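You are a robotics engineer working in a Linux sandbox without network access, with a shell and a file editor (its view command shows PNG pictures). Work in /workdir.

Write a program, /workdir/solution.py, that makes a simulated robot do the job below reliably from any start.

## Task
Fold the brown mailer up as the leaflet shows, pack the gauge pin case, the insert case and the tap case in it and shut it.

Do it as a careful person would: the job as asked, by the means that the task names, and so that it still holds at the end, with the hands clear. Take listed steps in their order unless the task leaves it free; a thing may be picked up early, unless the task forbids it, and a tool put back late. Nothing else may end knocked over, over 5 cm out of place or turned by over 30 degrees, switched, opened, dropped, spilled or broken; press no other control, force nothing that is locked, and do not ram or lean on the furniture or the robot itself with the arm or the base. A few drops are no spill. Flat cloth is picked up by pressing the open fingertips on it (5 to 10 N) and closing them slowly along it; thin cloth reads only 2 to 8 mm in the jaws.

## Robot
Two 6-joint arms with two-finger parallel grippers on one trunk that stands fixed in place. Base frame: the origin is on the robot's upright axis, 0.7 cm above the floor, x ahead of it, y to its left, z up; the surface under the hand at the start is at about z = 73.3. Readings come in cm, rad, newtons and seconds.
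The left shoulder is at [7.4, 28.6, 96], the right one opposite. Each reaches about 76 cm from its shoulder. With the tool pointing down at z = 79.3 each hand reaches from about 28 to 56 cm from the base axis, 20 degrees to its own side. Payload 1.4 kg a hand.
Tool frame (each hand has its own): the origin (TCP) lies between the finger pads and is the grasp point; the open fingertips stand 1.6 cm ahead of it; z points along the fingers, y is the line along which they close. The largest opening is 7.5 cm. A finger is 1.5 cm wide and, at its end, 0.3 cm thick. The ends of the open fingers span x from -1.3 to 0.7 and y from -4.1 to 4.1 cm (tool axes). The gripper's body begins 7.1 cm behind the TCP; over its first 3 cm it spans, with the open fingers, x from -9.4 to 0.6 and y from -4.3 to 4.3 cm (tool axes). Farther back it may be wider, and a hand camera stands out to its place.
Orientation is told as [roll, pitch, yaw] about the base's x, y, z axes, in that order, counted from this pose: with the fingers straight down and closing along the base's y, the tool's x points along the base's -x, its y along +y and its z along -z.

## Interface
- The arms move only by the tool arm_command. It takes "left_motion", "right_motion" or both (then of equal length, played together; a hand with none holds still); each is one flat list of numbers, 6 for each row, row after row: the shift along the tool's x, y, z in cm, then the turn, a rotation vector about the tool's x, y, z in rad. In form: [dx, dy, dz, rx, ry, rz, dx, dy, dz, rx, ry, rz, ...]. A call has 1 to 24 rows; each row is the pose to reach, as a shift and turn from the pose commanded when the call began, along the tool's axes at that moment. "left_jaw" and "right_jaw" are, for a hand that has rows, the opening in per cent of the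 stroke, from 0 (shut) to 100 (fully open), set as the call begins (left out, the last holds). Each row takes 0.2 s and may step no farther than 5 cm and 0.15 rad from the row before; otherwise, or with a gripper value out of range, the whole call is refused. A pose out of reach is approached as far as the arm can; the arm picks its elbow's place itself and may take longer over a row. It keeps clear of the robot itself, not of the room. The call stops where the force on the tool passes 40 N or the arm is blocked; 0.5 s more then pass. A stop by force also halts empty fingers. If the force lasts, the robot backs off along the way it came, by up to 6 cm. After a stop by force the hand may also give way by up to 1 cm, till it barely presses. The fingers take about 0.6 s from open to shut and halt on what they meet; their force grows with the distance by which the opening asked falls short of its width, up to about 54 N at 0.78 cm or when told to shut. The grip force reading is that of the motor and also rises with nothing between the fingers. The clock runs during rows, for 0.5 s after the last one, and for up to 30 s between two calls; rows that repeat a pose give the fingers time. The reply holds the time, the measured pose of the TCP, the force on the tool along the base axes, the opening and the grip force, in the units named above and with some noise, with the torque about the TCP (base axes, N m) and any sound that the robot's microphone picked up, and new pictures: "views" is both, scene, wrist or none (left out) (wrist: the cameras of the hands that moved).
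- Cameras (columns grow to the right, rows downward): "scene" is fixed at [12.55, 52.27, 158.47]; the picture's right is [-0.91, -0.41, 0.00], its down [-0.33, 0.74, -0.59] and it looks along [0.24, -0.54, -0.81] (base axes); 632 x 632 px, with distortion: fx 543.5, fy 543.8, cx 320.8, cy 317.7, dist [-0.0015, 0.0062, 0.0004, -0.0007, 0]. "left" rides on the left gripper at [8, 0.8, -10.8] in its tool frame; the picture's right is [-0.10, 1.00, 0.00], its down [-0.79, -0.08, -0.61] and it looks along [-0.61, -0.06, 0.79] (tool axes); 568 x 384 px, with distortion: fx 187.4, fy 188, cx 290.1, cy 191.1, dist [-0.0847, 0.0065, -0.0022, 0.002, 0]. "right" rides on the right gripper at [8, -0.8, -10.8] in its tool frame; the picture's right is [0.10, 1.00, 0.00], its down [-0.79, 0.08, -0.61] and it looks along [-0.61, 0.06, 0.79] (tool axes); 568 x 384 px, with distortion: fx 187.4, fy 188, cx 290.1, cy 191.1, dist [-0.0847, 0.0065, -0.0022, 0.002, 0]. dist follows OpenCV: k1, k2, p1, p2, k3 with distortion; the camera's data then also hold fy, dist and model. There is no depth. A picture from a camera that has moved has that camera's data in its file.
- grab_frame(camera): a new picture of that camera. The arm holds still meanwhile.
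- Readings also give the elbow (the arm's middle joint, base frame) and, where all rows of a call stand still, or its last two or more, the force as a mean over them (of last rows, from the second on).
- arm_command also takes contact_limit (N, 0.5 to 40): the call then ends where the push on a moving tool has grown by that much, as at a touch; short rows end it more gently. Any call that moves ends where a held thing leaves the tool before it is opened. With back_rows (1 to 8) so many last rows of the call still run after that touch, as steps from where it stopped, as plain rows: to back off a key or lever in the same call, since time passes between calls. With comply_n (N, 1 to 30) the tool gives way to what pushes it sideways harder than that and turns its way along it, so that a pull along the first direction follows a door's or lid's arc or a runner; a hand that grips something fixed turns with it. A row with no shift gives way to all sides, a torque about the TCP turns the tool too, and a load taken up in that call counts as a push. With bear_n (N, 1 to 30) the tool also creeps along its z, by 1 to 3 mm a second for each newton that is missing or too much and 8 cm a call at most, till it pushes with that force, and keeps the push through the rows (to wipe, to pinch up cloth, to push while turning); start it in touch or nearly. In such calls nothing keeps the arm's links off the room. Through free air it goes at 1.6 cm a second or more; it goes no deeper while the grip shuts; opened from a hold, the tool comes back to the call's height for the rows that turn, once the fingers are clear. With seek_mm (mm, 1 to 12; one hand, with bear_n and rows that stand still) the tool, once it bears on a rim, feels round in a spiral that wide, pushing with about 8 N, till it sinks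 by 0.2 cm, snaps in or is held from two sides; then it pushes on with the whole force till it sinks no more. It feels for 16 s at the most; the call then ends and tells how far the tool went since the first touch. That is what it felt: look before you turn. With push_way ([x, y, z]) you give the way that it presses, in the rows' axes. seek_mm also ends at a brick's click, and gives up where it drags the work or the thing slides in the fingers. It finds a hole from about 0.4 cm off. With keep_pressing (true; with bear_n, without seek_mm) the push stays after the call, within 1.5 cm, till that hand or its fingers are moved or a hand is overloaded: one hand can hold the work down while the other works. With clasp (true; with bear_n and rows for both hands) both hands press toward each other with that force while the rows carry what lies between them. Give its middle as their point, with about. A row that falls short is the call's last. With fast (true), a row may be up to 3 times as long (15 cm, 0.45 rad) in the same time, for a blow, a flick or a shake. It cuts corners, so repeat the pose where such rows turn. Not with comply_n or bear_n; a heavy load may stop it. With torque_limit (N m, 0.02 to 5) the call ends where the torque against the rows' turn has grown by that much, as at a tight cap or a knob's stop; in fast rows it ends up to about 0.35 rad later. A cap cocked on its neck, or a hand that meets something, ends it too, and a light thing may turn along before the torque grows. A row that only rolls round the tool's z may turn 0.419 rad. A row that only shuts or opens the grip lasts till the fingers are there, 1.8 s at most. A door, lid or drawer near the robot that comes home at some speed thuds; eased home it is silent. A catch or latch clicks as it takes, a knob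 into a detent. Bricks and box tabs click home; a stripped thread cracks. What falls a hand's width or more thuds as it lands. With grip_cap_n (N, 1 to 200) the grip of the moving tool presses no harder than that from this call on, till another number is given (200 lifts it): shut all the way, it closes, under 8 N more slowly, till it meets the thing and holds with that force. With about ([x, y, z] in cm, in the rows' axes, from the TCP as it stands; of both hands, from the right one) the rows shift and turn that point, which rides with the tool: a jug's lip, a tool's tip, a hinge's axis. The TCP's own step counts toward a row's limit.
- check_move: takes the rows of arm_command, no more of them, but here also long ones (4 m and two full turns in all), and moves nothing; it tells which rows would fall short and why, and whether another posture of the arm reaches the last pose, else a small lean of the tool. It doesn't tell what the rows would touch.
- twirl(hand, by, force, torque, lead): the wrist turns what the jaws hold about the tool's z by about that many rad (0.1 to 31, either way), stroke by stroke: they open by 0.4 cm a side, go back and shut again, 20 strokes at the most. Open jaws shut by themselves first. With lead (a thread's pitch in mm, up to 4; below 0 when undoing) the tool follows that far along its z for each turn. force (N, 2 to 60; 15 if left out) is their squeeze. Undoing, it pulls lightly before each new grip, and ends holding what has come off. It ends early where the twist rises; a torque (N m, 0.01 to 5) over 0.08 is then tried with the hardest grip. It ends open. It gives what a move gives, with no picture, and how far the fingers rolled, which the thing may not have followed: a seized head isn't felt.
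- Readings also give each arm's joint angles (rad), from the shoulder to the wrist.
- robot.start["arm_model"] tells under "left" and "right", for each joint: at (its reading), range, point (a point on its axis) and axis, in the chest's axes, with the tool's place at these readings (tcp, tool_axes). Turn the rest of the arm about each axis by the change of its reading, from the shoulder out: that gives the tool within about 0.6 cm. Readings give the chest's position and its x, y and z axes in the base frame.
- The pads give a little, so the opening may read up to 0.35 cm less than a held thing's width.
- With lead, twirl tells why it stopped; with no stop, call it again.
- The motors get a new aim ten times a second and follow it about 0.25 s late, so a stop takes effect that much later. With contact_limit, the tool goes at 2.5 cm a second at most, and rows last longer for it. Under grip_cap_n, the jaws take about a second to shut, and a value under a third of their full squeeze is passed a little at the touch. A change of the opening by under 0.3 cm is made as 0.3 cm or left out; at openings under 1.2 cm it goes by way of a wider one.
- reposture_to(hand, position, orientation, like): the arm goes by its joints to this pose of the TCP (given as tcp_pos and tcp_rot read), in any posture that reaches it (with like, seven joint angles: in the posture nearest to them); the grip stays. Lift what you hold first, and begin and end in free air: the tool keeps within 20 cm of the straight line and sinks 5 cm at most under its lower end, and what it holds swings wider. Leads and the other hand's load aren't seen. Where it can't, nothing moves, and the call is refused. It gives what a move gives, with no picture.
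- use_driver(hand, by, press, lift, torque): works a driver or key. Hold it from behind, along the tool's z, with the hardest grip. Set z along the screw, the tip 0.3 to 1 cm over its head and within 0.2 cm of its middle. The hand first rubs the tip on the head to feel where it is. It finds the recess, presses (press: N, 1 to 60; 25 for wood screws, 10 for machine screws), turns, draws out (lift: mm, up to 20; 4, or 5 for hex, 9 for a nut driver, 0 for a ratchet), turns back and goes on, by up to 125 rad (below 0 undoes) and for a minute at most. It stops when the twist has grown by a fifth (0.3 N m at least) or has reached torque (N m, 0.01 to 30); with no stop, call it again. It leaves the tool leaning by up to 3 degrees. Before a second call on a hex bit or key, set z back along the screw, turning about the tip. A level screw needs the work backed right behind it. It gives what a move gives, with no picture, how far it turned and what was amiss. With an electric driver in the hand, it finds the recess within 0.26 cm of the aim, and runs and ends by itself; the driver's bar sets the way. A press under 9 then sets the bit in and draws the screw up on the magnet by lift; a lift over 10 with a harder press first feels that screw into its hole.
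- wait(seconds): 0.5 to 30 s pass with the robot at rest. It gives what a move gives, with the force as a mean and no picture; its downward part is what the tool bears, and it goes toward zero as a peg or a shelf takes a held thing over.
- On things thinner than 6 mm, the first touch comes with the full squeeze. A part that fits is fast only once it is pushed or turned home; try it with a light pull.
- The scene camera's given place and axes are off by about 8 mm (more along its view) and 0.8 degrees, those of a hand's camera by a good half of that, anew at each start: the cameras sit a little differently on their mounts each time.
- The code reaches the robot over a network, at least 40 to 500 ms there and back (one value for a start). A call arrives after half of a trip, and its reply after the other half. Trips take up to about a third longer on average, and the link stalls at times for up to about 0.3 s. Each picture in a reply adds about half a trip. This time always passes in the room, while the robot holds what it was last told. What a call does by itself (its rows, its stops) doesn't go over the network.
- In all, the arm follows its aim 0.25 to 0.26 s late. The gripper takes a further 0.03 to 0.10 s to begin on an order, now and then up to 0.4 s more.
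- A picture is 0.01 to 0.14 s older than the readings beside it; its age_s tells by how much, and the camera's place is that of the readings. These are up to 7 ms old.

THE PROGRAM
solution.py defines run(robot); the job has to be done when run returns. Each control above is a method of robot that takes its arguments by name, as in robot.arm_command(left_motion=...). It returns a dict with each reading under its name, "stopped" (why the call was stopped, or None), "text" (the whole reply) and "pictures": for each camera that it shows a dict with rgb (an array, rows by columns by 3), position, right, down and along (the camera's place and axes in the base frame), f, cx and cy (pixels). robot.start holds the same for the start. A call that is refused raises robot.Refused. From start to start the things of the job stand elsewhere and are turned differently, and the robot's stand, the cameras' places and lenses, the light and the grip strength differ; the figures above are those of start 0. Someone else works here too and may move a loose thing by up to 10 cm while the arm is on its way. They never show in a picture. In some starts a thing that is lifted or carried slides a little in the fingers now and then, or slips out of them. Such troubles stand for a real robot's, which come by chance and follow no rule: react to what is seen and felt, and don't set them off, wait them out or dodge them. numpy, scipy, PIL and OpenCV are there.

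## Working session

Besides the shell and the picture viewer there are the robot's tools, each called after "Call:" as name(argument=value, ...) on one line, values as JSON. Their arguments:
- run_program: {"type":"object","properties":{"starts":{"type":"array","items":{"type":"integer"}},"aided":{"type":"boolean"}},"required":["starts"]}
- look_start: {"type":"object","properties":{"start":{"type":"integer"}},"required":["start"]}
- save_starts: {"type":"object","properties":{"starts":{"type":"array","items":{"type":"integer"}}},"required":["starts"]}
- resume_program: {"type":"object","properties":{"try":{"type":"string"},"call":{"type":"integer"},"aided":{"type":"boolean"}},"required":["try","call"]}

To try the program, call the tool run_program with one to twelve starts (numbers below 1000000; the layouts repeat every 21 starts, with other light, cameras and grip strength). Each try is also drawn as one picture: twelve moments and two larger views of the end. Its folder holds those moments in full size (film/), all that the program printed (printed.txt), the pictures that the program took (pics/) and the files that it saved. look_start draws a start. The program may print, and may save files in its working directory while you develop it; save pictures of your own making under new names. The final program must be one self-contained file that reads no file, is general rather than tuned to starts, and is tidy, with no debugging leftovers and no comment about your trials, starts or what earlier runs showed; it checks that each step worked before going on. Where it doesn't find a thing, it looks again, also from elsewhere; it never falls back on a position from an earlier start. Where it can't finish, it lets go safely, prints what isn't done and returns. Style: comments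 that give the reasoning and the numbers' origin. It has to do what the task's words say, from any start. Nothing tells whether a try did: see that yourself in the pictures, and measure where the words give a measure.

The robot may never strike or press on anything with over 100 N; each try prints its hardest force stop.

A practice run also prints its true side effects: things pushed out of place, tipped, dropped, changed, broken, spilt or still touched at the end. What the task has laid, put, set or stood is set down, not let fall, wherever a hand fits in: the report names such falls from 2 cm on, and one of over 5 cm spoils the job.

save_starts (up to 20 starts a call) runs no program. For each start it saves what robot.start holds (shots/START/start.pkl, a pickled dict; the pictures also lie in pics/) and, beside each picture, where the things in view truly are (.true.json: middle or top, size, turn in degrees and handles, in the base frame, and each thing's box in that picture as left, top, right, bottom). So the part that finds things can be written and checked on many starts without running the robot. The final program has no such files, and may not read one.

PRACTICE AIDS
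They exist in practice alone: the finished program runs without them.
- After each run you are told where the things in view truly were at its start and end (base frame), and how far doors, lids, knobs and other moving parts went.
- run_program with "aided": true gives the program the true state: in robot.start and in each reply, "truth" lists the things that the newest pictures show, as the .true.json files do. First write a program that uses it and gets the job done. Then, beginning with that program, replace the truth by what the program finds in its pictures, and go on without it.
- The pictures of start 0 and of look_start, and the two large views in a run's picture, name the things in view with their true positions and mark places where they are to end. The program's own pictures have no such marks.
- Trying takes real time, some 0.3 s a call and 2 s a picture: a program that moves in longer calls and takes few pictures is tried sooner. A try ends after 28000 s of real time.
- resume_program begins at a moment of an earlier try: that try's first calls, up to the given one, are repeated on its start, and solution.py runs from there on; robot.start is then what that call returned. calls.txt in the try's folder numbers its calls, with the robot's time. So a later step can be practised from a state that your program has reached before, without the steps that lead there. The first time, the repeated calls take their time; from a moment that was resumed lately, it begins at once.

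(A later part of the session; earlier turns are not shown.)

```bash
cd /workdir; wc -l src/*.py; cat src/h_cases.py
```

```text
   283 src/a_base.py
   438 src/b_vision.py
   293 src/c_motion.py
   232 src/d_survey.py
   356 src/e_plan.py
   185 src/f_walls.py
   209 src/g_sides.py
   268 src/h_cases.py
   161 src/i_lid.py
    88 src/y_job.py
    12 src/z_run.py
  2525 total


# ------------------------------------------------------------------ the cases

CASE_GRIP = 20.0
ANY_SLANTS = (20, 35, 0, 42)
CARRY_HEIGHT = 3.2   # just over the other cases, so that a slip is no long fall

# The gauge case lies across the right end, the other two side by side. Each is lowered at `entry`
# and slid to `middle`. The hand's top leans (degrees along x and y) away from the wall or the lid.
Slot = namedtuple("Slot", "middle entry lean yaws slants")
SLOTS = {"gauge pin case": Slot((5.3, 0.4), (4.3, 0.4), (-12, 0), (-90,), (33, 40)),
         "insert case": Slot((-2.3, 2.4), (-3.0, 1.3), (0, -13), (0, 180), (25, 38, 10)),
         "tap case": Slot((-2.2, -2.3), (-3.0, -2.2), (0, 8), (0, 180), (25, 38, 10))}


def case_key(mailer, name, case, slant, tilt=0.0, lift=0.0, room=0.0):
    """The jaws across a case, `room` wider than it, with the camera toward the case's +x."""
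    width = CASES[name].size[1]
    R = turn(case.yaw * UP) @ turn([np.radians(tilt), 0, 0]) @ axes((-sind(slant), 0, -cosd(slant)), (1, 0, 0))
    high = lift + 0.3 + 0.55 * sind(slant) + width / 2 * sind(abs(tilt))
    return Key(Pose(case.p + high * UP, R), width + room, mailer)


def case_margin(cell, side, name, keys):
    """As margin, but the fingers too must keep off the card and the other cases."""
    others = np.vstack([spheres for other, spheres in cell.obstacles.items() if other != name])
    return min(margin(cell, side, keys, 4), *(1.2 + gap_between(spheres, others) for spheres in swept(side, keys)))


def pick_keys(cell, name, slant, flip, tilt, room):
    case = Case(cell.cases[name].p, cell.cases[name].yaw + flip)
    return [case_key(cell.mailer, name, case, slant, tilt, lift, room) for lift in (7, 3.5, 0)]


def pick_ways(cell, name, slants):
    """The ways to pick a case up, the best first. Where it lies close to something, the jaws open less, and lean."""
    for tilts, rooms in (((0,), (2.6,)), ((0, 13, -13), (1.2, 0.7))):
        options = ways(partial(pick_keys, cell, name), slant=slants, flip=(0, np.pi), tilt=tilts, room=rooms)
        rated = [(case_margin(cell, way.side, name, way.make()), way) for way in options]
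        if max(room for room, _ in rated) >= 1:
            return [way for room, way in sorted(rated, key=lambda pair: -min(pair[0], 2)) if room >= 1]
    return []


def pick_up(cell, name, way):
    side, arm, keys = way.side, cell.arms[way.side], way.make()
    print('  pick',name,side,way.make.keywords)
    stand_by(cell, OTHER[side], keys)
    for attempt in range(3):
        cell.travel(side, keys[0].pose, keys[0].opening)
        before, boxed = cell.cases[name], name in cell.inside
        must_see(cell, cell.views() if boxed else cell.views(side), name)
        seen = cell.cases[name]
        cell.cases[name] = Case(seen.p, before.yaw + wrap(2 * (seen.yaw - before.yaw)) / 2)
        keys = way.make()
        if case_margin(cell, side, name, keys) < 0.5:
            raise Trouble(f"the {name} does not lie as it did")
        if norm(seen.p - before.p) < 2:
            break
    follow(cell, side, keys[:2], 6)
    cell.settle(side)
    follow(cell, side, keys[2:])
    width = cell.grip(side, 0, grip_cap_n=CASE_GRIP); hand(cell,side,f'gripped {cell.reply[side+"_grasp_force"]}')
    if abs(CASES[name].size[1:] - width).min() > 0.45:   # it may be lying on its side
        cell.move({side: [keys[2].pose] * 3 + [keys[0].pose]}, jaws={side: keys[0].opening})
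        raise Trouble(f"the {side} hand has missed the {name}")
    spheres = cell.obstacles.pop(name)
    cell.inside.pop(name, None)
    arm.load = np.c_[(spheres[:, :3] - keys[2].pose.p) @ keys[2].pose.R, spheres[:, 3]]
    arm.case = (name, way.make.keywords["slant"])
    follow(cell, side, keys[:1] if boxed else keys[1:2])


def lay_down(cell, side, keys):
    """Follows the keys, opens the jaws where the keys do, and leaves by the rest."""
    held = [key for key in keys if key.opening == keys[0].opening]
    follow(cell, side, held[:-1], 3); hand(cell,side,'low')
    cell.settle(side, within=0.3)
    follow(cell, side, held[-1:], 3); hand(cell,side,'down')
    cell.grip(side, keys[-1].opening)
    name = cell.arms[side].case[0]
    cell.cases[name] = cell.cases[name]._replace(p=vec(*held[-1].pose.p[:2], cell.bench.z))
    cell.arms[side].load, cell.arms[side].case = np.zeros((0, 4)), None
    follow(cell, side, keys[len(held):])


def must_see(cell, views, name):
    if not find_case(cell, views, name):
        raise Trouble(f"the {name} is not to be seen")
    tellcase(cell,name)


def put_aside(cell, side, spare=lambda spheres: 9):
    """Lays a held case on the bench where it can be taken up for packing, with room to spare."""
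    p, (name, slant) = cell.pose(side).p, cell.arms[side].case
    spots = [vec(x, SIDE[side] * y, cell.bench.z) for x in range(28, 58, 3) for y in range(37, 60, 4)]
    clear = cv2.erode(np.uint8(cell.free), np.ones((15, 15)))
    others = np.vstack(list(cell.obstacles.values()))
    for spot in sorted(spots, key=lambda spot: norm(spot - p)):
        case = Case(spot, np.arctan2(SIDE[side] * SHOULDER[1] - spot[1], SHOULDER[0] - spot[0]))
        keys = [case_key(cell.mailer, name, case, slant, 0, lift, room) for lift, room in ((CARRY_HEIGHT, 0), (0, 0), (7, 2))]
        again = [case_key(cell.mailer, name, case, SLOTS[name].slants[0], 0, lift, 2.6) for lift in (7, 0)]
        spheres = case_beads(name, case)
        if (clear[tuple(np.int32(spot[:2] - PLAN[0, 0]))]
                and min(gap_between(spheres, others), card_gap(spheres, cell.mailer), spare(spheres) + 2) > 4
                and case_margin(cell, side, name, keys + again) > 1.5):
            cell.travel(side, keys[0].pose)
            lay_down(cell, side, keys)
            return must_see(cell, cell.views(side), name)
    raise Trouble(f"there is no room for the {name}")


def make_room(cell, hands, shapes):
    """Puts a case aside if it lies in the way of hands or of the mailer. True if one did."""
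    def spare(spheres):
        return min([gap_between(spheres, hand) - 1.2 for hand in hands] + [card_gap(spheres, shape) - 2 for shape in shapes])

    for name in CASES:
        if name in cell.obstacles and name not in cell.inside and spare(cell.obstacles[name]) < 0:
            for way in pick_ways(cell, name, ANY_SLANTS)[:1]:
                pick_up(cell, name, way)
                put_aside(cell, way.side, spare)
                return True
    return False


def fetch_keys(cell, name, side, veer, sway, lean, roll):
    """A fingertip on top of a case that cannot be gripped draws it toward where the arm works best."""
    top = cell.cases[name].p + CASES[name].size[2] * UP
    out = unit((top - SHOULDER * [1, SIDE[side], 1]) * [1, 1, 0])
    R = turn(np.radians(sway) * out) @ axes(sind(lean) * out - cosd(lean) * UP, turn(np.radians(roll) * UP) @ -out)
    way = turn(np.radians(veer) * UP) @ unit((vec(42, 38 * SIDE[side], 0) - top) * [1, 1, 0])
    pull = DRAG_PRESS * (BENCH_FRICTION * way - UP)
    steps = ((0, 6, 0 * UP), (0, 0, 0 * UP), (0, 0, -DRAG_PRESS * UP), (0, 0, pull), (11, 0, pull), (11, 0, 0 * UP), (11, 6, 0 * UP))
    return [Key(Pose(top + far * way + high * UP, R, push), 0, cell.mailer) for far, high, push in steps]


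def fetch_ways(cell, name):
    return [way for side in SIDE for way in sided_ways(partial(fetch_keys, cell, name), side, veer=(0, 35, -35),
                                                       sway=(0, 30, -30), lean=(0, 30, -20, 45, 60), roll=(90, -90, 60, -60))]


def fetch(cell, name):
    way = max(fetch_ways(cell, name), key=lambda way: min(case_margin(cell, way.side, name, way.make()), 2)); print('  fetch',name,way.make.keywords)
    if case_margin(cell, way.side, name, way.make()) < 0.5:
        raise Trouble(f"the {name} is out of reach")
    stand_by(cell, OTHER[way.side], way.make())
    before = way.make()[0].pose
    cell.travel(way.side, before, 0)
    if find_case(cell, cell.views(way.side), name) and apart(way.make()[0].pose, before)[0] < 3:
        follow(cell, way.side, way.make(), 5)
        find_case(cell, cell.views(way.side), name); tellcase(cell,name)


def pack_keys(mailer, name, side, yaw, slant):
    """From beside the mailer over its side wall and down into the slot."""
    slot = SLOTS[name]
    tilt = np.dot(slot.lean, (sind(yaw), -cosd(yaw)))

    def key(spot, lift, room=0.0):
        case = Case(mailer.point((*spot, HALF_CARD)), mailer.place[2] + np.radians(yaw))
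        return case_key(mailer, name, case, slant, tilt, lift, room)

    gate, over = (-18.5 * SIDE[side], -1.5), HEIGHT + 1
    return [key(gate, CARRY_HEIGHT), key(gate, over), key((slot.entry[0], -1.5), over), key(slot.entry, over),
            key(slot.entry, 3), key(slot.entry, 1.1), key(slot.middle, 1.0), key(slot.middle, 0),
            key(slot.middle, 1.6, 0.7), key(slot.entry, 4, 0.7), key(slot.entry, over, 0.7)]


def overlook_keys(mailer, height, roll):
    """The hand's camera faces the floor from where no wall hides a case, and the fingers are beside it in the picture."""
    eye = vec(0, -0.3 * height, height)
    R = mailer.R @ axes(-eye, (cosd(roll), sind(roll), 0)) @ turn([0, 0.3, 0])
    return [Key(Pose(mailer.point(eye) - R @ (8, 0, -10.8 - TIP), R), STROKE, mailer)]


def inspect(cell, *names):
    """Finds anew the named cases and those that lie in the mailer, where one may hide another."""
    way = arrange(cell, ways(overlook_keys, height=(25, 30, 22), roll=(0, 180, 30, 150, -30, -150, 60, 120))); print('  inspect',way.side,way.make.keywords)
    keys = way.make(cell.mailer)
    stand_by(cell, OTHER[way.side], keys)
    cell.travel(way.side, keys[0].pose, STROKE)
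    views = look(cell, shift=1)
    for name in [*cell.inside, *names]:
        seen = find_case(cell, [view for view in views if view.name == way.side], name) or find_case(cell, views, name)
        if not seen and name in names:
            raise Trouble(f"the {name} is not to be seen")
    tellin(cell) #dbg


def is_packed(cell, name):
    """The case lies in its slot. Elsewhere in the mailer it stays only if it cannot be taken up again."""
    slot, case = SLOTS[name], cell.inside.get(name)
    if case is None:
        return False
    neat = (abs(case.p[:2] - slot.middle) < (2.2, 1.5)).all() and abs(np.sin(case.yaw - np.radians(slot.yaws[0]))) < 0.2
    return neat or cell.failures > ATTEMPTS / 2 or not pick_ways(cell, name, slot.slants)


def shove_keys(mailer, spot, lean, camera):
    return [Key(mailer.pose(spot + high * vec(0, -sind(lean), cosd(lean)), (0, sind(lean), -cosd(lean)), camera), 0, mailer)
            for high in (6, 0)]


def shove(cell, name):
    """A fingertip on top of a case slides it to its slot. The arm is too soft to do that by distance,
    so it pulls harder and harder till it reads that it is there."""
    case = cell.inside[name]
    spot = vec(*case.p[:2], HALF_CARD + CASES[name].size[2])
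    way = arrange(cell, ways(partial(shove_keys, spot=spot), lean=(15, 30, 0), camera=((1, 0, 0), (-1, 0, 0), (0, -1, 0)))); print('  shove',name,way.side,way.make.keywords)
    side = way.side
    stand_by(cell, OTHER[side], way.make(cell.mailer))
    above, on = (key.pose for key in approach(cell, way))
    by, press = cell.mailer.R @ vec(*(SLOTS[name].middle - case.p[:2]), 0), -0.8 * DRAG_PRESS * UP
    cell.move({side: [on, on._replace(push=press)]})
    start = cell.pose(side).p
    for pull in np.arange(3, 14, 0.4):
        cell.move({side: [on._replace(push=pull * unit(by) + press)]})
        went = cell.pose(side).p - start
        if went @ unit(by) > norm(by):
            break
    hand(cell,side,f'pull {pull}') #dbg
    cell.move({side: [Pose(on.p + went, on.R, press), shifted(on, went), shifted(above, went)]})


def tidy(cell):
    """Sees to it that no case lies where a wing or the tuck flap goes. True if one had to be moved."""
    inspect(cell)
    for name, case in cell.inside.items():
        reach = abs(turn(case.yaw * UP)) @ CASES[name].size / 2
        if abs(case.p[0]) + reach[0] > 8.15 or reach[1] - case.p[1] > 4.6:   # 0.4 short of their inner faces
            shove(cell, name)
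            return True
    return False


def picks_for_packing(cell, name):
    """Where there are none, the case is first laid or drawn to a better place."""
    for attempt in range(5):
        picks = pick_ways(cell, name, SLOTS[name].slants)
        if picks:
            return picks
        steep = pick_ways(cell, name, ANY_SLANTS)
        if steep:
            pick_up(cell, name, steep[0])
            put_aside(cell, steep[0].side)
        else:
            fetch(cell, name)
    raise Trouble(f"the {name} cannot be gripped")


def pack(cell, name):
    pick_for = {way: pick for pick in picks_for_packing(cell, name) for way in sided_ways(
        partial(pack_keys, name=name, slant=pick.make.keywords["slant"]), pick.side, yaw=SLOTS[name].yaws)}
    way = arrange(cell, list(pick_for)); print('  pack',way.make.keywords)
    side = way.side
    if case_margin(cell, side, name, pick_for[way].make()) < 1:
        raise Trouble(f"the way to the {name} is no longer free")
    pick_up(cell, name, pick_for[way])
    stand_by(cell, OTHER[side], way.make(cell.mailer))
    keys = approach(cell, way)
    if cell.arms[side].opening < 1.1:
        raise Trouble(f"the {name} has slipped out")
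    follow(cell, side, keys[1:4], 7)
    cell.settle(side)
    lay_down(cell, side, keys[4:])
    inspect(cell, name)
```

```bash
cd /workdir; cat src/c_motion.py; cat dev/ed.py
```

```text
# ------------------------------------------------------------------ moving

# The joints are springs with friction. Each stops short of its aim by LAG (rad) and gives way
# by 1 rad for STIFFNESS (N cm), so aims are set ahead by the lag and by the load to be borne.
LAG = vec(5.5, 20, 14, 14, 13.5, 13) / 1000
STIFFNESS = vec(8000, 8000, 8000, 1200, 1000, 1000)
FINGERS_DOWN = np.diag([-1.0, 1.0, -1.0])
CHEST_LOW, CHEST_HIGH = vec(-10, -42, 84), vec(16, 42, 89.5)
ARM_GAP = 2.0   # the robot refuses to bring its arms much nearer to each other than this


def between(a, b, share):
    return Pose(a.p + (b.p - a.p) * share, a.R @ turn(turn_of(a.R.T @ b.R) * share),
                a.push + (b.push - a.push) * share, a.twist + (b.twist - a.twist) * share)


def apart(a, b):
    return norm(a.p - b.p), norm(turn_of(a.R.T @ b.R))


def shifted(pose, by):
    return Pose(pose.p + by, pose.R)


def gap_between(spheres, others):
    centres = spheres[..., :3]
    square = dot(centres, centres)[..., None] - 2 * centres @ others[:, :3].T + dot(others[:, :3], others[:, :3])
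    return ((np.sqrt(abs(square)) - others[:, 3]).min(-1, initial=99) - spheres[..., 3]).min(-1)


def card_gap(spheres, mailer):
    return (mailer.distance(spheres[..., :3]).min(-1) - spheres[..., 3]).min(-1, initial=99)


def chest_gap(spheres):
    return (norm(spheres[..., :3] - np.clip(spheres[..., :3], CHEST_LOW, CHEST_HIGH)) - spheres[..., 3]).min(-1)


class Arm:
    """What one arm reads, where it is wanted, and what it has been told for that."""

    def __init__(self, side, reply):
        self.side = side
        self.read(reply)
        self.told = self.goal = self.reading
        self.loaded = self.q.copy()
        self.heading = np.zeros(6)
        self.lead = np.array([-LAG, LAG])
        self.load = np.zeros((0, 4))   # beads of a case in the jaws, in the tip's axes
        self.case = None               # its name, and the slant of the grip
        self.anchor = None             # where the hand took hold of the mailer

    def read(self, reply):
        R = Rotation.from_euler("xyz", reply[self.side + "_tcp_rot"]).as_matrix() @ FINGERS_DOWN
        self.reading = Pose(reply[self.side + "_tcp_pos"] + TIP * R[:, 2], R)
        self.q = np.delete(reply[self.side + "_joint angles"], 2)   # the third entry is no real joint
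        self.opening = reply[self.side + "_gripper_width"]
        self.force = np.array(reply[self.side + "_wrist_force"])

    def ahead(self):
        return self.lead.mean(0) + self.heading * (self.lead[1] - self.lead[0]) / 2

    def aim_for(self, goal, offset):
        """The pose to command next so that the hand truly comes to the goal."""
        q, room = joints_for(self.side, goal.p, goal.R)
        if room < -0.03:
            raise Trouble(f"the {self.side} hand cannot reach {goal.p.round()}")
        loaded = q - offset + jacobian(self.side, q).T @ np.r_[goal.push, goal.twist] / STIFFNESS
        self.heading = np.clip(self.heading + (loaded - self.loaded) / 0.003, -1, 1)
        self.loaded, self.goal = loaded, goal
        return Pose(*chain(self.side, np.clip(loaded + self.ahead(), Q_LOW + 0.01, Q_HIGH - 0.01))[:2])

    def learn(self, in_the_open):
        """Corrects the lead by what is still missing after a move. A miss too large for friction means
        a touch; in the open it means that the robot, after a stop, counts from a pose of its own."""
        miss = self.loaded - self.q
        if abs(miss).max() < 0.03:
            self.lead += 0.8 * miss * [self.heading < -0.9, self.heading > 0.9]
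            middle = np.clip(self.lead.mean(0), -0.025, 0.025)
            half = np.clip((self.lead[1] - self.lead[0]) / 2, 0.5 * LAG, 1.8 * LAG)
            self.lead = np.array([middle - half, middle + half])
        elif in_the_open:
            self.lead = np.array([-LAG, LAG])
            self.told = Pose(*chain(self.side, self.q + self.ahead())[:2])


class Cell:
    """The robot together with what is known of its surroundings."""

    def __init__(self, robot):
        self.robot = robot
        self.arms = {side: Arm(side, robot.start) for side in SIDE}
        self.tracker = Tracker(robot.start, {side: arm.reading for side, arm in self.arms.items()})
        self.bench = self.tracker.bench
        self.obstacles = {"leaflet": np.zeros((0, 4))}
        self.cases, self.inside = {}, {}
        self.free = np.ones(PLAN.shape[:2], bool)   # where on the bench things may lie
        self.match = 0.0                            # how much of the mailer's outline the last look found
        self.surveyed = False
        self.clicks = 0
        self.failures = 0                           # of the step in hand
        self.take(robot.start)

    @property
    def mailer(self):
        return self.tracker.mailer

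    def take(self, reply):
        self.reply = reply
        self.clicks += "click" in reply["text"]
        for side, arm in self.arms.items():
            arm.read(reply)

    def joints(self, side):
        return self.arms[side].q + self.tracker.offset(side)

    def pose(self, side):
        """Where the hand truly is, as far as is known."""
        return Pose(*chain(side, self.joints(side))[:2])

    def beads(self, side):
        return arm_beads(side, self.joints(side), self.arms[side].opening)

    def views(self, *cameras):
        for side, arm in self.arms.items():
            self.tracker.moved_to(side, arm.q)
        spheres = np.vstack([self.beads(side) for side in SIDE])
        return [self.tracker.view(name, self.robot.grab_frame(camera=name)["pictures"][name], spheres)
                for name in cameras or ("left", "right", "scene")]

    def move(self, paths, speed=5.0, jaws=None, **options):
        """Takes hands along straight lines through their lists of poses, in step, at so many
        cm/s (a radian counts as 14 cm). jaws gives openings in cm. False if the robot stopped."""
        jaws = jaws or {}
        legs = max(len(path) for path in paths.values())
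        aims = {side: [self.arms[side].told] for side in paths}
        for leg in range(legs):
            ends = {side: (self.arms[side].goal, path[min(leg, len(path) - 1)]) for side, path in paths.items()}
            length = max(max(apart(a, b)[0] + 0.3 * norm(a.push - b.push), 14 * apart(a, b)[1])
                         for a, b in ends.values())
            count = int(length / (0.2 * speed)) + 1
            for share in np.arange(1, count + 1) / count:
                steps = {side: (aims[side][-1], self.arms[side].aim_for(between(a, b, share), self.tracker.offset(side)))
                         for side, (a, b) in ends.items()}
                # A row may step 5 cm and 0.15 rad at most.
                parts = int(max(max(apart(a, b)[0] / 4.5, apart(a, b)[1] / 0.135) for a, b in steps.values())) + 1
                for side, (a, b) in steps.items():
                    aims[side] += [between(a, b, k / parts) for k in range(1, parts + 1)]
        aims = {side: rows[1:] for side, rows in aims.items()}
        while any(aims.values()):
            # Rotation vectors get ambiguous near half a turn, so a call turns by 2 rad at most.
            count = min([24] + [k for side, rows in aims.items() for k, row in enumerate(rows[:24])
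                                if apart(self.arms[side].told, row)[1] > 2])
            if not self.send({side: rows[:count] for side, rows in aims.items()}, jaws, options):
                return False
            aims, jaws = {side: rows[count:] for side, rows in aims.items()}, {}
        return True

    def send(self, aims, jaws, options):
        call = {side + "_jaw": float(np.clip(100 * opening / STROKE, 0, 100)) for side, opening in jaws.items()}
        for side, rows in aims.items():
            p, R = self.arms[side].told[:2]
            call[side + "_motion"] = [float(v) for row in rows for v in np.r_[
                (row.p - TIP * row.R[:, 2] - p + TIP * R[:, 2]) @ R, turn_of(R.T @ row.R)]]
        try:
            self.take(self.robot.arm_command(**call, **options))
        except self.robot.Refused as refusal:
            raise Trouble(f"a move was refused: {refusal}") from refusal
        # A row that falls short ends the call, and the robot counts on from as far as it got.
        short = re.search(r"(\w+) hand out of reach.*?row (\d+)(?:.*?short by ([\d.]+) cm)?", self.reply["text"])
        for side, rows in aims.items():
            arm = self.arms[side]
            before, arm.told = [arm.told, *rows[:short and int(short[2])]][-2:]
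            if short and short[1] == side:
                missing = float(short[3] or 99) + 0.01
                arm.told = between(arm.told, before, missing / max(apart(arm.told, before)[0], missing))
            if self.reply["stopped"]:
                arm.told = arm.reading
            if short or self.reply["stopped"]:
                arm.goal, arm.loaded = self.pose(side), arm.q
        return not (short or self.reply["stopped"])

    def grip(self, side, opening, **options):
        """Sets the jaws and gives them a second."""
        self.move({side: [self.arms[side].goal] * 4}, jaws={side: opening}, **options)
        return self.arms[side].opening

    def wait(self, seconds):
        self.take(self.robot.wait(seconds=seconds))

    def settle(self, *sides, within=0.12):
        """Works off what friction has left of a move through free air."""
        for attempt in range(4):
            off = [side for side in sides if apart(self.pose(side), self.arms[side].goal)[0] > within]
            for side in off:
                arm = self.arms[side]
                arm.learn(self.clearance(side, self.joints(side), arm.opening) > 2)
                wanted = joints_for(side, *arm.goal[:2])[0] - self.tracker.offset(side)
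                arm.heading = np.where(abs(wanted - arm.q) > 0.002, np.sign(wanted - arm.q), arm.heading)
                arm.loaded = wanted
            if not off:
                return
            self.move({side: [self.arms[side].goal] * 2 for side in off})

    def clearance(self, side, q, opening):
        """The least gap between an arm at the postures q and all else."""
        spheres = arm_beads(side, q, opening, self.arms[side].load)
        others = np.vstack([self.beads(OTHER[side]) + [0, 0, 0, ARM_GAP - 1.5], *self.obstacles.values()])
        return np.min([chest_gap(spheres), gap_between(spheres, others), self.work_gap(spheres, self.mailer)], 0)

    def bench_gap(self, spheres):
        return (spheres[..., 2] - spheres[..., 3]).min(-1) - self.bench.z

    def work_gap(self, spheres, mailer):
        return np.minimum(self.bench_gap(spheres), card_gap(spheres, mailer))

    def route(self, side, start, end, opening, berth=2.5):
        """Postures from start to end that keep a berth from everything, except next to the two ends."""
        tight = self.clearance(side, np.array([start, end]), opening)

        def line(a, b, step=0.035):
            return np.linspace(a, b, int(norm((a - b) * [1, 1, 1, 0.6, 0.5, 0.3]) / step) + 2)

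        def free(a, b):
            for q in (line(a, b, 0.15), line(a, b)):
                need = np.minimum(tight[0] + 2 * berth * norm(q - start), tight[1] + 2 * berth * norm(q - end)) - 0.4
                if (self.clearance(side, q, opening) < np.minimum(need, berth)).any():
                    return False
            return True

        # Two trees of free straight lines grow from the ends till one line joins them. A branch
        # either swings the joints or just shifts the hand, which is the way out of a narrow spot.
        rng = np.random.default_rng(0)
        trees, way = ([[start]], [[end]]), [start, end] if free(start, end) else None
        for attempt in range(500):
            if way:
                break
            own, other = trees[attempt % 2], trees[1 - attempt % 2]
            branch = own[rng.integers(len(own))]
            toward = (PARKED, (start + end) / 2)[rng.integers(2)]
            q = branch[-1] + (toward - branch[-1]) * rng.random() + rng.normal(0, rng.uniform(0.05, 0.45), 6)
            if rng.random() < 0.4:
                p, R = chain(side, branch[-1])[:2]
                q = joints_for(side, p + rng.normal(0, 3, 3), R)[0]
            q = np.clip(q, Q_LOW + 0.08, Q_HIGH - 0.08)
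            if free(branch[-1], q):
                own.append(branch + [q])
                partner = min(other, key=lambda known: norm(known[-1] - q))
                if free(q, partner[-1]):
                    way = (own[-1] + partner[::-1])[::1 - 2 * (attempt % 2)]
        if not way and berth > 1:
            return self.route(side, start, end, opening, berth - 0.8)
        if not way:
            raise Trouble(f"no free way for the {side} hand")
        k = 1
        while k < len(way) - 1:
            if free(way[k - 1], way[k + 1]):
                del way[k]
            else:
                k += 1
        return np.concatenate([line(a, b, 0.06)[1:] for a, b in zip(way, way[1:])])

    def doorstep(self, side, pose, opening):
        """A pose with more room round it than a tight one has, a straight step away."""
        ways = unit([-pose.R[:, 2], *(way for way in itertools.product((-1, 0, 1), (-1, 0, 1), (0, 1)) if any(way))])
        q, room = joints_for(side, pose.p + ways[:, None] * np.linspace(0, 3.5, 6)[:, None], pose.R)
        gaps = np.where(room > 0, self.clearance(side, q, opening), -9)
        best = np.argmax(gaps.mean(1) + 3 * gaps[:, 1:].min(1))
        return shifted(pose, 3.5 * ways[best]) if gaps[best, 0] < min(3, gaps[best, -1] - 0.5) else pose

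    def travel(self, side, goal, opening=None):
        """Takes a hand through free air to a pose, around whatever is in the way."""
        arm, here = self.arms[side], self.pose(side)
        q, room = joints_for(side, goal.p, goal.R)
        if room < 0:
            raise Trouble(f"the {side} hand cannot reach {goal.p.round()}")
        width = max(arm.opening, opening or 0)
        first, last = self.doorstep(side, here, arm.opening), self.doorstep(side, goal, width)
        start, end = (np.clip(joints_for(side, pose.p, pose.R)[0], Q_LOW, Q_HIGH) for pose in (first, last))
        way = chain(side, self.route(side, start, end, width))
        self.tracker.moved_to(side, q - self.tracker.offset(side))
        legs = [([first], 8, {})] * (first is not here)
        legs += [([Pose(p, R) for p, R in zip(way.p, way.R)], 22, {} if opening is None else {side: opening})]
        for path, speed, jaws in legs + [([goal], 8, {})] * (last is not goal):
            if not self.move({side: path}, speed, jaws):
                raise Trouble(f"the {side} hand was stopped on its way")
        self.settle(side, within=0.8)


# A posture high up on the arm's own side, from which its camera overlooks the middle of the bench.
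PARKED = joints_for("left", vec(37, 17, 97), axes((0.3, -0.45, -1), (-0.6, 1, 0)))[0]
import re
def sub(f,a,b):
    f='/workdir/src/'+f; s=open(f).read(); assert s.count(a)==1,(f,a,s.count(a)); open(f,'w').write(s.replace(a,b))
def redef(f,name,text):
    "replace a top-level def or a method"
    f='/workdir/src/'+f; s=open(f).read(); m=re.search(r'^( *)def '+name+r'\(',s,re.M); ind=m.group(1)
    e=re.search(r'\n+(?= {0,%d}\S)|\n*\Z'%len(ind),s[m.end():]); open(f,'w').write(s[:m.start()]+text.strip('\n')+s[m.end()+e.start():])
```

```bash
cd /workdir; cat src/a_base.py src/y_job.py src/z_run.py; cat dev/dbg.py
```

```text
"""Folds a flat mailer, packs three cases in it and shuts it.

Lengths are in cm, forces in N, joint angles in rad and crease angles in degrees.
"""
import itertools
import re
from collections import namedtuple
from contextlib import suppress
from functools import partial

import cv2
import numpy as np
from scipy.spatial.transform import Rotation

UP = np.array([0.0, 0.0, 1.0])
SIDE = {"left": 1, "right": -1}
OTHER = {"left": "right", "right": "left"}


class Trouble(Exception):
    """A step cannot be done as things stand."""


# ------------------------------------------------------------------ geometry

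def vec(*parts):
    return np.array(parts, float)


def unit(v):
    v = np.asarray(v, float)
    return v / (np.linalg.norm(v, axis=-1, keepdims=True) + 1e-12)


def norm(v):
    return np.linalg.norm(v, axis=-1)


def dot(a, b):
    return (a * b).sum(-1)


def sind(a):
    return np.sin(np.radians(a))


def cosd(a):
    return np.cos(np.radians(a))


def wrap(a):
    return (a + np.pi) % (2 * np.pi) - np.pi


def turn(rotvec):
    return Rotation.from_rotvec(rotvec).as_matrix()


def turn_of(matrix):
    return Rotation.from_matrix(matrix).as_rotvec()


def axes(z, x):
    """Axes with the given z, and x as near to the given one as may be."""
    z = unit(z)
    x = unit(np.asarray(x, float) - z * np.dot(x, z))
    return np.c_[x, np.cross(z, x), z]


# ------------------------------------------------------------------ the arms

# A hand's pose is that of the point midway between the fingertips, TIP ahead of the TCP.
# push and twist are the force and the torque that it is to put on the work there.
Pose = namedtuple("Pose", "p R push twist", defaults=(np.zeros(3), np.zeros(3)))
TIP = 1.6
STROKE = 7.5

# Link lengths and joint ranges, as robot.start["arm_model"] gives them.
SHOULDER = vec(6, 30, 96)
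UPPER_ARM, FOREARM, WRIST_LINK, ELBOW_ZERO = 26.4, 25.225, 7.4, 1.811
WRIST = vec(-4.4, 0, -16.63 - TIP)
Q_LOW = vec(-2.58, -1.535, 0.035, -1.535, 0.035, -2.059)
Q_HIGH = vec(3.01, 2.059, 3.054, 1.535, 3.106, 2.059)

Chain = namedtuple("Chain", "p R points axes")


def chain(side, q):
    """The tip's pose, and a point on and the direction of each joint axis; q is (..., 6)."""
    s = SIDE[side]
    q1, q2, q3, q4, q5, q6 = np.moveaxis(np.asarray(q, float), -1, 0)[..., None]
    out = np.cos(q1) * vec(1, 0, 0) - s * np.sin(q1) * vec(0, 1, 0)
    across = np.cos(q1) * vec(0, 1, 0) + s * np.sin(q1) * vec(1, 0, 0)

    def rising(a):
        return np.cos(a) * out + np.sin(a) * UP

    root = SHOULDER * [1, s, 1] + 0 * out
    shoulder = root + 2 * out
    elbow = shoulder + UPPER_ARM * rising(np.pi / 2 - q2)
    knuckle = elbow + FOREARM * rising(ELBOW_ZERO - q2 - q3)
    pitch = np.pi / 2 - q2 - q3 - q4
    wrist = knuckle + WRIST_LINK * rising(pitch)
    pivot = rising(pitch + np.pi / 2)
    z = np.sin(q5) * rising(pitch) - s * np.cos(q5) * across
    level = np.sin(q5) * across + s * np.cos(q5) * rising(pitch)
    x = -np.cos(q6) * pivot - s * np.sin(q6) * level
    y = np.cos(q6) * level - s * np.sin(q6) * pivot
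    R = np.stack([x, y, z], -1)
    return Chain(wrist - R @ WRIST, R, np.stack([root, shoulder, elbow, knuckle, wrist, wrist], -2),
                 np.stack([-s * UP + 0 * out, across, across, across, s * pivot, -s * z], -2))


def joints_for(side, p, R):
    """Joint angles for tip poses, and how far (rad) they stay inside the arm's limits."""
    s = SIDE[side]
    x, y, z = np.moveaxis(R, -1, 0)
    wrist = p + R @ WRIST - SHOULDER * [1, s, 1]
    out = unit(wrist * [1, 1, 0])
    pitch = np.arctan2(dot(z, out), -z[..., 2]) - np.pi / 2
    pivot = -np.sin(pitch)[..., None] * out + np.cos(pitch)[..., None] * UP
    far = dot(wrist, out) - 2 - WRIST_LINK * np.cos(pitch)
    high = wrist[..., 2] - WRIST_LINK * np.sin(pitch)
    span = np.hypot(far, high)
    bend = np.arccos(np.clip((span ** 2 - UPPER_ARM ** 2 - FOREARM ** 2) / (2 * UPPER_ARM * FOREARM), -1, 1))
    rise = np.arctan2(high, far) + np.arctan2(FOREARM * np.sin(bend), UPPER_ARM + FOREARM * np.cos(bend))
    q2 = np.pi / 2 - rise
    q3 = ELBOW_ZERO - np.pi / 2 + bend
    q = np.stack([-s * np.arctan2(out[..., 1], out[..., 0]), q2, q3, np.pi / 2 - pitch - q2 - q3,
                  np.arccos(np.clip(s * np.cross(z, out)[..., 2], -1, 1)),
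                  np.arctan2(-s * dot(y, pivot), -dot(x, pivot))], -1)
    return q, np.minimum(np.minimum(q - Q_LOW, Q_HIGH - q).min(-1), (UPPER_ARM + FOREARM - span) / 10)


def jacobian(side, q):
    """The tip's shift (cm) and turn for one rad of each joint, 6 x 6."""
    c = chain(side, q)
    return np.r_[np.cross(c.axes, c.p - c.points).T, c.axes.T]


def beads(a, b, count, radius):
    """A row of spheres (x, y, z, r) from a to b."""
    centres = np.linspace(a, b, count, axis=-2)
    return np.concatenate([centres, np.full(centres.shape[:-1] + (1,), radius)], -1)


# Spheres that fill the hand, in the tip's axes, sized from the robot's description and its
# pictures. A finger is a flat triangle: straight on the camera's side, with a heel opposite.
FINGER = np.vstack([beads((0.4, 0.15, -0.15), (-0.4, 0.15, -0.15), 2, 0.15),
                    beads((0.35, 0.25, -1.3), (-1.5, 0.25, -1.3), 3, 0.25),
                    beads((0.25, 0.35, -2.6), (-2.7, 0.35, -2.6), 3, 0.35),
                    beads((0, 0.65, -4.3), (-4.4, 0.65, -4.3), 4, 0.65),
                    beads((-0.5, 1.1, -7), (-8.3, 1.1, -7), 5, 1.2)])
PALM = np.vstack([beads((-0.5, y, -9.6), (-8.3, y, -9.6), 4, 1.5) for y in (-3.2, 0, 3.2)]
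                 + [beads((-4.4, 0, -12.5), (-4.4, 0, -19), 3, 3.3), [(-8.3, 0, -12, 1.6)],
                    beads((0, 0, -13.9), (6, 0, -13.5), 4, 1.0), [(8.7, 0, -13.3, 2.2)]])
TIP_BEADS = 2 * np.count_nonzero(FINGER[:, 2] > -2)
FINGER_BEADS = 2 * len(FINGER)
HAND_BEADS = FINGER_BEADS + len(PALM)


def arm_beads(side, q, opening, *load):
    """Spheres that fill the fingers from the tips on, the rest of the hand and the arm, in that order."""
    c = chain(side, q)
    finger = FINGER + [0, opening / 2, 0, 0]
    local = np.vstack([np.hstack([finger, finger * [1, -1, 1, 1]]).reshape(-1, 4), PALM, *load])
    centres = local[:, :3] @ np.swapaxes(c.R, -1, -2) + c.p[..., None, :]
    hand = np.concatenate([centres, 0 * centres[..., :1] + local[:, 3:]], -1)
    _, shoulder, elbow, knuckle, wrist, _ = np.moveaxis(c.points, -2, 0)
    motor = SIDE[side] * c.axes[..., 4, :]
    along = unit(knuckle - elbow)
    crank = elbow + 5.8 * np.cross(along, c.axes[..., 1, :]) + 1.4 * along
    return np.concatenate([hand, beads(wrist + 3.5 * motor, wrist + 7 * motor, 2, 3.5),
                           beads(knuckle, knuckle, 1, 4.4), beads(knuckle, crank, 7, 3.5),
                           beads(crank, elbow, 2, 5.2), beads(elbow, (elbow + shoulder) / 2, 4, 3.5)], -2)


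# ------------------------------------------------------------------ the mailer

HALF_CARD = 0.15
HALF_DEPTH = 5.4   # from the floor's middle to the front and back creases
HALF_WIDTH = 9.8   # to the side creases
HEIGHT = 5.8
BLANK_MIDDLE = vec(0, 4.5, 0)   # centre of the least circle round the flat blank

Panel = namedtuple("Panel", "parent outward crease outline")


def blank_panels():
    """The flat blank, measured in its pictures.

    The origin is the floor's middle, y points to the lid, and left is -x. A panel hangs on its
    parent by a crease that lies `crease` from the origin, square to `outward`.
    """
    def mirror(outline):
        return [(-x, y) for x, y in reversed(outline)]

    def flip(outline):
        return [(x, -y) for x, y in reversed(outline)]

    def whole(half):
        return half + mirror(half)

    ear = [(9.5, 5.68), (14.2, 5.68), (14.5, 6.0), (14.5, 9.5), (12.0, 10.85), (9.5, 11.08)]
    inner = [(21.98, 1.7), (22.25, 1.8), (22.25, 3.8), (21.98, 3.9), (21.98, 4.82), (16.3, 5.15)]
    wing = [(8.7, 11.5), (10.4, 12.1), (11.7, 13.2), (12.9, 14.8), (13.6, 16.3), (13.6, 19.3), (8.7, 21.1)]
    rows = {
        "floor": (None, (0, 1), 0, whole([(9.8, -5.4), (9.8, 5.4)])),
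        "front wall": ("floor", (0, -1), 5.4,
                       whole([(0.55, -10.25), (0.95, -10.65), (1.1, -11.2), (9.5, -11.2), (9.5, -5.4)])),
        "back wall": ("floor", (0, 1), 5.4, whole([(9.5, 5.4), (9.5, 11.2)])),
        "lid": ("back wall", (0, 1), 11.2, whole([(8.7, 11.2), (8.7, 21.7)])),
        "tuck flap": ("lid", (0, 1), 21.7,
                      whole([(8.35, 21.7), (8.15, 25.0), (7.8, 25.95), (7.2, 26.55), (6.3, 26.9)])),
    }
    for side, s, place in (("right", 1, list), ("left", -1, mirror)):
        rows[side + " front ear"] = ("front wall", (s, 0), 9.5, place(flip(ear)))
        rows[side + " back ear"] = ("back wall", (s, 0), 9.5, place(ear))
        rows[side + " outer wall"] = ("floor", (s, 0), 9.8,
                                      place([(9.8, -5.55), (15.6, -5.55), (15.6, 5.55), (9.8, 5.55)]))
        rows[side + " wall top"] = (side + " outer wall", (s, 0), 15.6,
                                    place([(15.6, -5.2), (16.3, -5.2), (16.3, 5.2), (15.6, 5.2)]))
        rows[side + " inner wall"] = (side + " wall top", (s, 0), 16.3, place(flip(inner) + inner))
        rows[side + " lid wing"] = ("lid", (s, 0), 8.7, place(wing))
    return {name: Panel(parent, vec(*outward, 0), crease, np.c_[outline, np.zeros(len(outline))])
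            for name, (parent, outward, crease, outline) in rows.items()}


PANELS = blank_panels()
NAMES = list(PANELS)
CREASES = NAMES[1:]
# Maps of the blank at 1 mm a cell, with its origin at cell 300: each panel, and the distance to it.
PANEL_MASKS = np.array([cv2.fillPoly(np.zeros((600, 600), np.uint8), [np.int32(panel.outline[:, :2] * 10 + 300.5)], 1)
                        for panel in PANELS.values()]) > 0
PANEL_AWAY = np.array([cv2.distanceTransform(np.uint8(~mask), cv2.DIST_L2, 5) / 10 for mask in PANEL_MASKS])


class Mailer:
    """The floor's place p and axes R, and the angle of each crease."""

    def __init__(self, p, R, angles=None):
        self.p, self.R = p, R
        self.angles = {**dict.fromkeys(CREASES, 0.0), **(angles or {})}
        self.place = vec(p[0], p[1], np.arctan2(R[1, 0] - R[0, 1], R[0, 0] + R[1, 1]))
        self.frames = {"floor": (p, R)}
        for name in CREASES:
            parent, outward, crease, _ = PANELS[name]
            origin, M = self.frames[parent]
            bend = cv2.Rodrigues(np.radians(self.angles[name]) * vec(outward[1], -outward[0], 0))[0]
            self.frames[name] = (origin + M @ (outward - bend @ outward) * crease, M @ bend)
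        self.origins = np.array([self.frames[name][0] for name in NAMES])
        self.axes = np.array([self.frames[name][1] for name in NAMES])

    def bent(self, angles):
        return Mailer(self.p, self.R, {**self.angles, **angles})

    def put(self, place):
        return Mailer(vec(place[0], place[1], self.p[2]), turn(place[2] * UP), self.angles)

    def tilted(self, degrees, about, lift=0.0):
        """Turned by a rotation vector about a point, both in the floor's axes, and then lifted."""
        R = self.R @ turn(np.radians(degrees))
        return Mailer(self.point(about) - R @ vec(*about) + lift * UP, R, self.angles)

    def point(self, local, panel="floor"):
        origin, M = self.frames[panel]
        return origin + np.asarray(local, float) @ M.T

    def spread(self, points, panels):
        """Where points of the blank are, each on the panel with the given number."""
        return self.origins[panels] + np.einsum("nij,nj->ni", self.axes[panels], points)

    def pose(self, tip, z, x, push=(0, 0, 0), twist=(0, 0, 0), panel="floor"):
        """A hand's pose, given in the axes of one panel."""
        M = self.frames[panel][1]
        return Pose(self.point(tip, panel), M @ axes(z, x), M @ vec(*push), M @ vec(*twist))

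    def distance(self, points):
        """From each point to each panel."""
        local = np.einsum("...nj,njk->...nk", points[..., None, :] - self.origins, self.axes)
        x, y = np.moveaxis(np.clip(local[..., :2] * 10 + 300.5, 0, 599).astype(int), -1, 0)
        aside = PANEL_AWAY[np.arange(len(NAMES)), y, x] + np.maximum(abs(local[..., :2]).max(-1) - 30, 0)
        return np.hypot(aside, local[..., 2]) - HALF_CARD


# ------------------------------------------------------------------ the job

# A step is worked at till it is seen to be done. Its doubts are those to look into after trouble.
Step = namedtuple("Step", "what done work doubts")
ATTEMPTS = 8


def folded_to(name, least):
    return lambda cell: cell.mailer.angles[name] > least


def job():
    """The steps in the leaflet's order. The cases go in before the lid's flaps bar the way."""
    def crease(name, least, work, low=-20):
        return Step("fold the " + name, folded_to(name, least), work, [anywhere(name, low, 110)])

    yield Step("find the mailer", lambda cell: cell.surveyed, survey, [])
    for name in CASES:
        yield Step("find the " + name, lambda cell, name=name: name in cell.cases, partial(seek_case, name=name), [])
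    yield Step("pry the front wall up", folded_to("front wall", PRIED), pry, [anywhere("front wall", 0, 60)])
    yield crease("front wall", 74, partial(fold_wall, wall="front", options=front_ways()), 0)
    yield Step("fold the back wall", folded_to("back wall", 74), raise_back_wall,
               [anywhere("front wall", 30, 100), anywhere("back wall", 0, 110)])
    for side, wall in itertools.product(SIDE, ("front", "back")):
        yield crease(f"{side} {wall} ear", 68, partial(fold_ear, side=side, wall=wall))
    for side in SIDE:
        yield Step(f"lock the {side} side wall", folded_to(side + " outer wall", 80), partial(fold_side, side=side), [side_states(side)])
    for name in [*SLOTS] * 2:   # a later case may shift an earlier one
        yield Step("pack the " + name, partial(is_packed, name=name), partial(pack, name=name), [])
    for side in SIDE:
        yield crease(side + " lid wing", 86, partial(fold_wing, side=side))
    yield crease(TUCK, 48, fold_tuck)
    yield Step("shut the lid", folded_to("lid", 85), shut_lid, [LID_STATES])


def seek_case(cell, name):
    """Looks over the bench from one place after another till a case is seen."""
    for x, y, swing in ((48, 28, 10), (48, 46, -20), (66, 15, 20), (40, 0, 35), (30, 40, -45)):
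        for side in sorted(SIDE, key=lambda side: -SIDE[side] * cell.cases.get(name, cell.mailer).p[1]):
            try:
                cell.travel(side, watching(cell, side, vec(x, SIDE[side] * y, 0), swing))
            except Trouble:
                continue
            if find_case(cell, cell.views(side), name):
                tellcase(cell,name)
                return
    raise Trouble(f"the {name} is nowhere to be seen")


def find_cases(cell, views):
    for name in CASES:
        if name not in cell.inside and not find_case(cell, views, name):
            seek_case(cell, name)


def clear_hands(cell):
    """Lets go of everything, the holding hand last and only once the mailer is back on the bench."""
    for side in sorted(SIDE, key=lambda side: cell.arms[side].anchor is not None):
        arm = cell.arms[side]
        if arm.case and cell.grip(side, 0) > 1.1:
            put_aside(cell, side)
        arm.load, arm.case = np.zeros((0, 4)), None
        if arm.anchor:
            cell.move({side: [arm.anchor]})
        if arm.anchor or cell.clearance(side, cell.joints(side), arm.opening) < 1:
            withdraw(cell, side, 4, max(arm.opening, 2.4))
    cell.tracker.reset(cell.tracker.AT["lift"], 0, 0.002)
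    for side in sorted(SIDE, key=lambda side: -SIDE[side] * cell.pose(side).p[1]):
        stand_by(cell, side)


def carry_out(cell, step):
    """True once the step is done. After a try that seems to have failed the hands stand back,
    and everything is looked at afresh."""
    for cell.failures in range(ATTEMPTS):
        try:
            if cell.failures and cell.surveyed:
                clear_hands(cell)
                find_cases(cell, look(cell, *step.doubts, shift=3)); tell(cell,f'recovered {cell.match:.2f}')
            if not step.done(cell):
                step.work(cell); mark(cell,step.what)
            if step.done(cell) and (cell.match > 0.5 or cell.failures):
                return True
        except Trouble as trouble:
            print(f"{step.what}: {trouble}"); print('TROUBLE',traceback.format_exc().count('\n'),[l.split(' in ')[-1] for l in traceback.format_exc().split('\n') if 'File' in l])
    return False


def run(robot):
    cell, steps = Cell(robot), list(job())
    while steps and carry_out(cell, steps[0]):
        steps.pop(0)
    undone = list(dict.fromkeys(step.what for step in steps))
    try:
        clear_hands(cell)
    except Trouble as trouble:
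        undone.append(f"take the hands clear ({trouble})")
    print("Not done: " + "; ".join(undone) if undone else "The mailer is packed and shut.")
# exec'd: gives c restored from a dry or real run's mark: D=folder, K=mark
exec(open('env.py').read())
from common import load
_o=os.getcwd(); os.chdir('/workdir/tmp'); exec(open('/workdir/dev/harness.py').read()); os.chdir(_o); del print
def state(D,K=None):
    if not D.startswith('d'): r=D.split('_'); D=glob.glob(f'../runs/{int(r[0]):03d}_start'+(r[1] if r[1:] else '*'))[0]
    else: D='../tmp/'+D
    class R: start=load(3)[0]
    c=Cell(R); M=pickle.load(open(D+'/marks.pkl','rb')); restore(c,M[K or max(M)]); return c
def why(c,side,keys,first=FINGER_BEADS):
    q,room=joints_for(side,*stacked(keys))
    print(' room',room, 'ease',ease(c,side,*stacked(keys)))
    for sp,k,qq in zip(swept(side,keys),keys,q):
        s=sp[first:]; D=np.c_[k.mailer.distance(s[:,:3]),s[:,2]-c.bench.z]-s[:,3:]; i,j=np.unravel_index(D.argmin(),D.shape)
        print('  ',np.degrees(qq).round(),round(D.min(),1),i+first,(NAMES+['bench'])[j],'chest',chest_gap(sp).round(1),'leaf',gap_between(sp,c.obstacles['leaflet']).round(1),'other',gap_between(sp,c.beads(OTHER[side])).round(1))
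```

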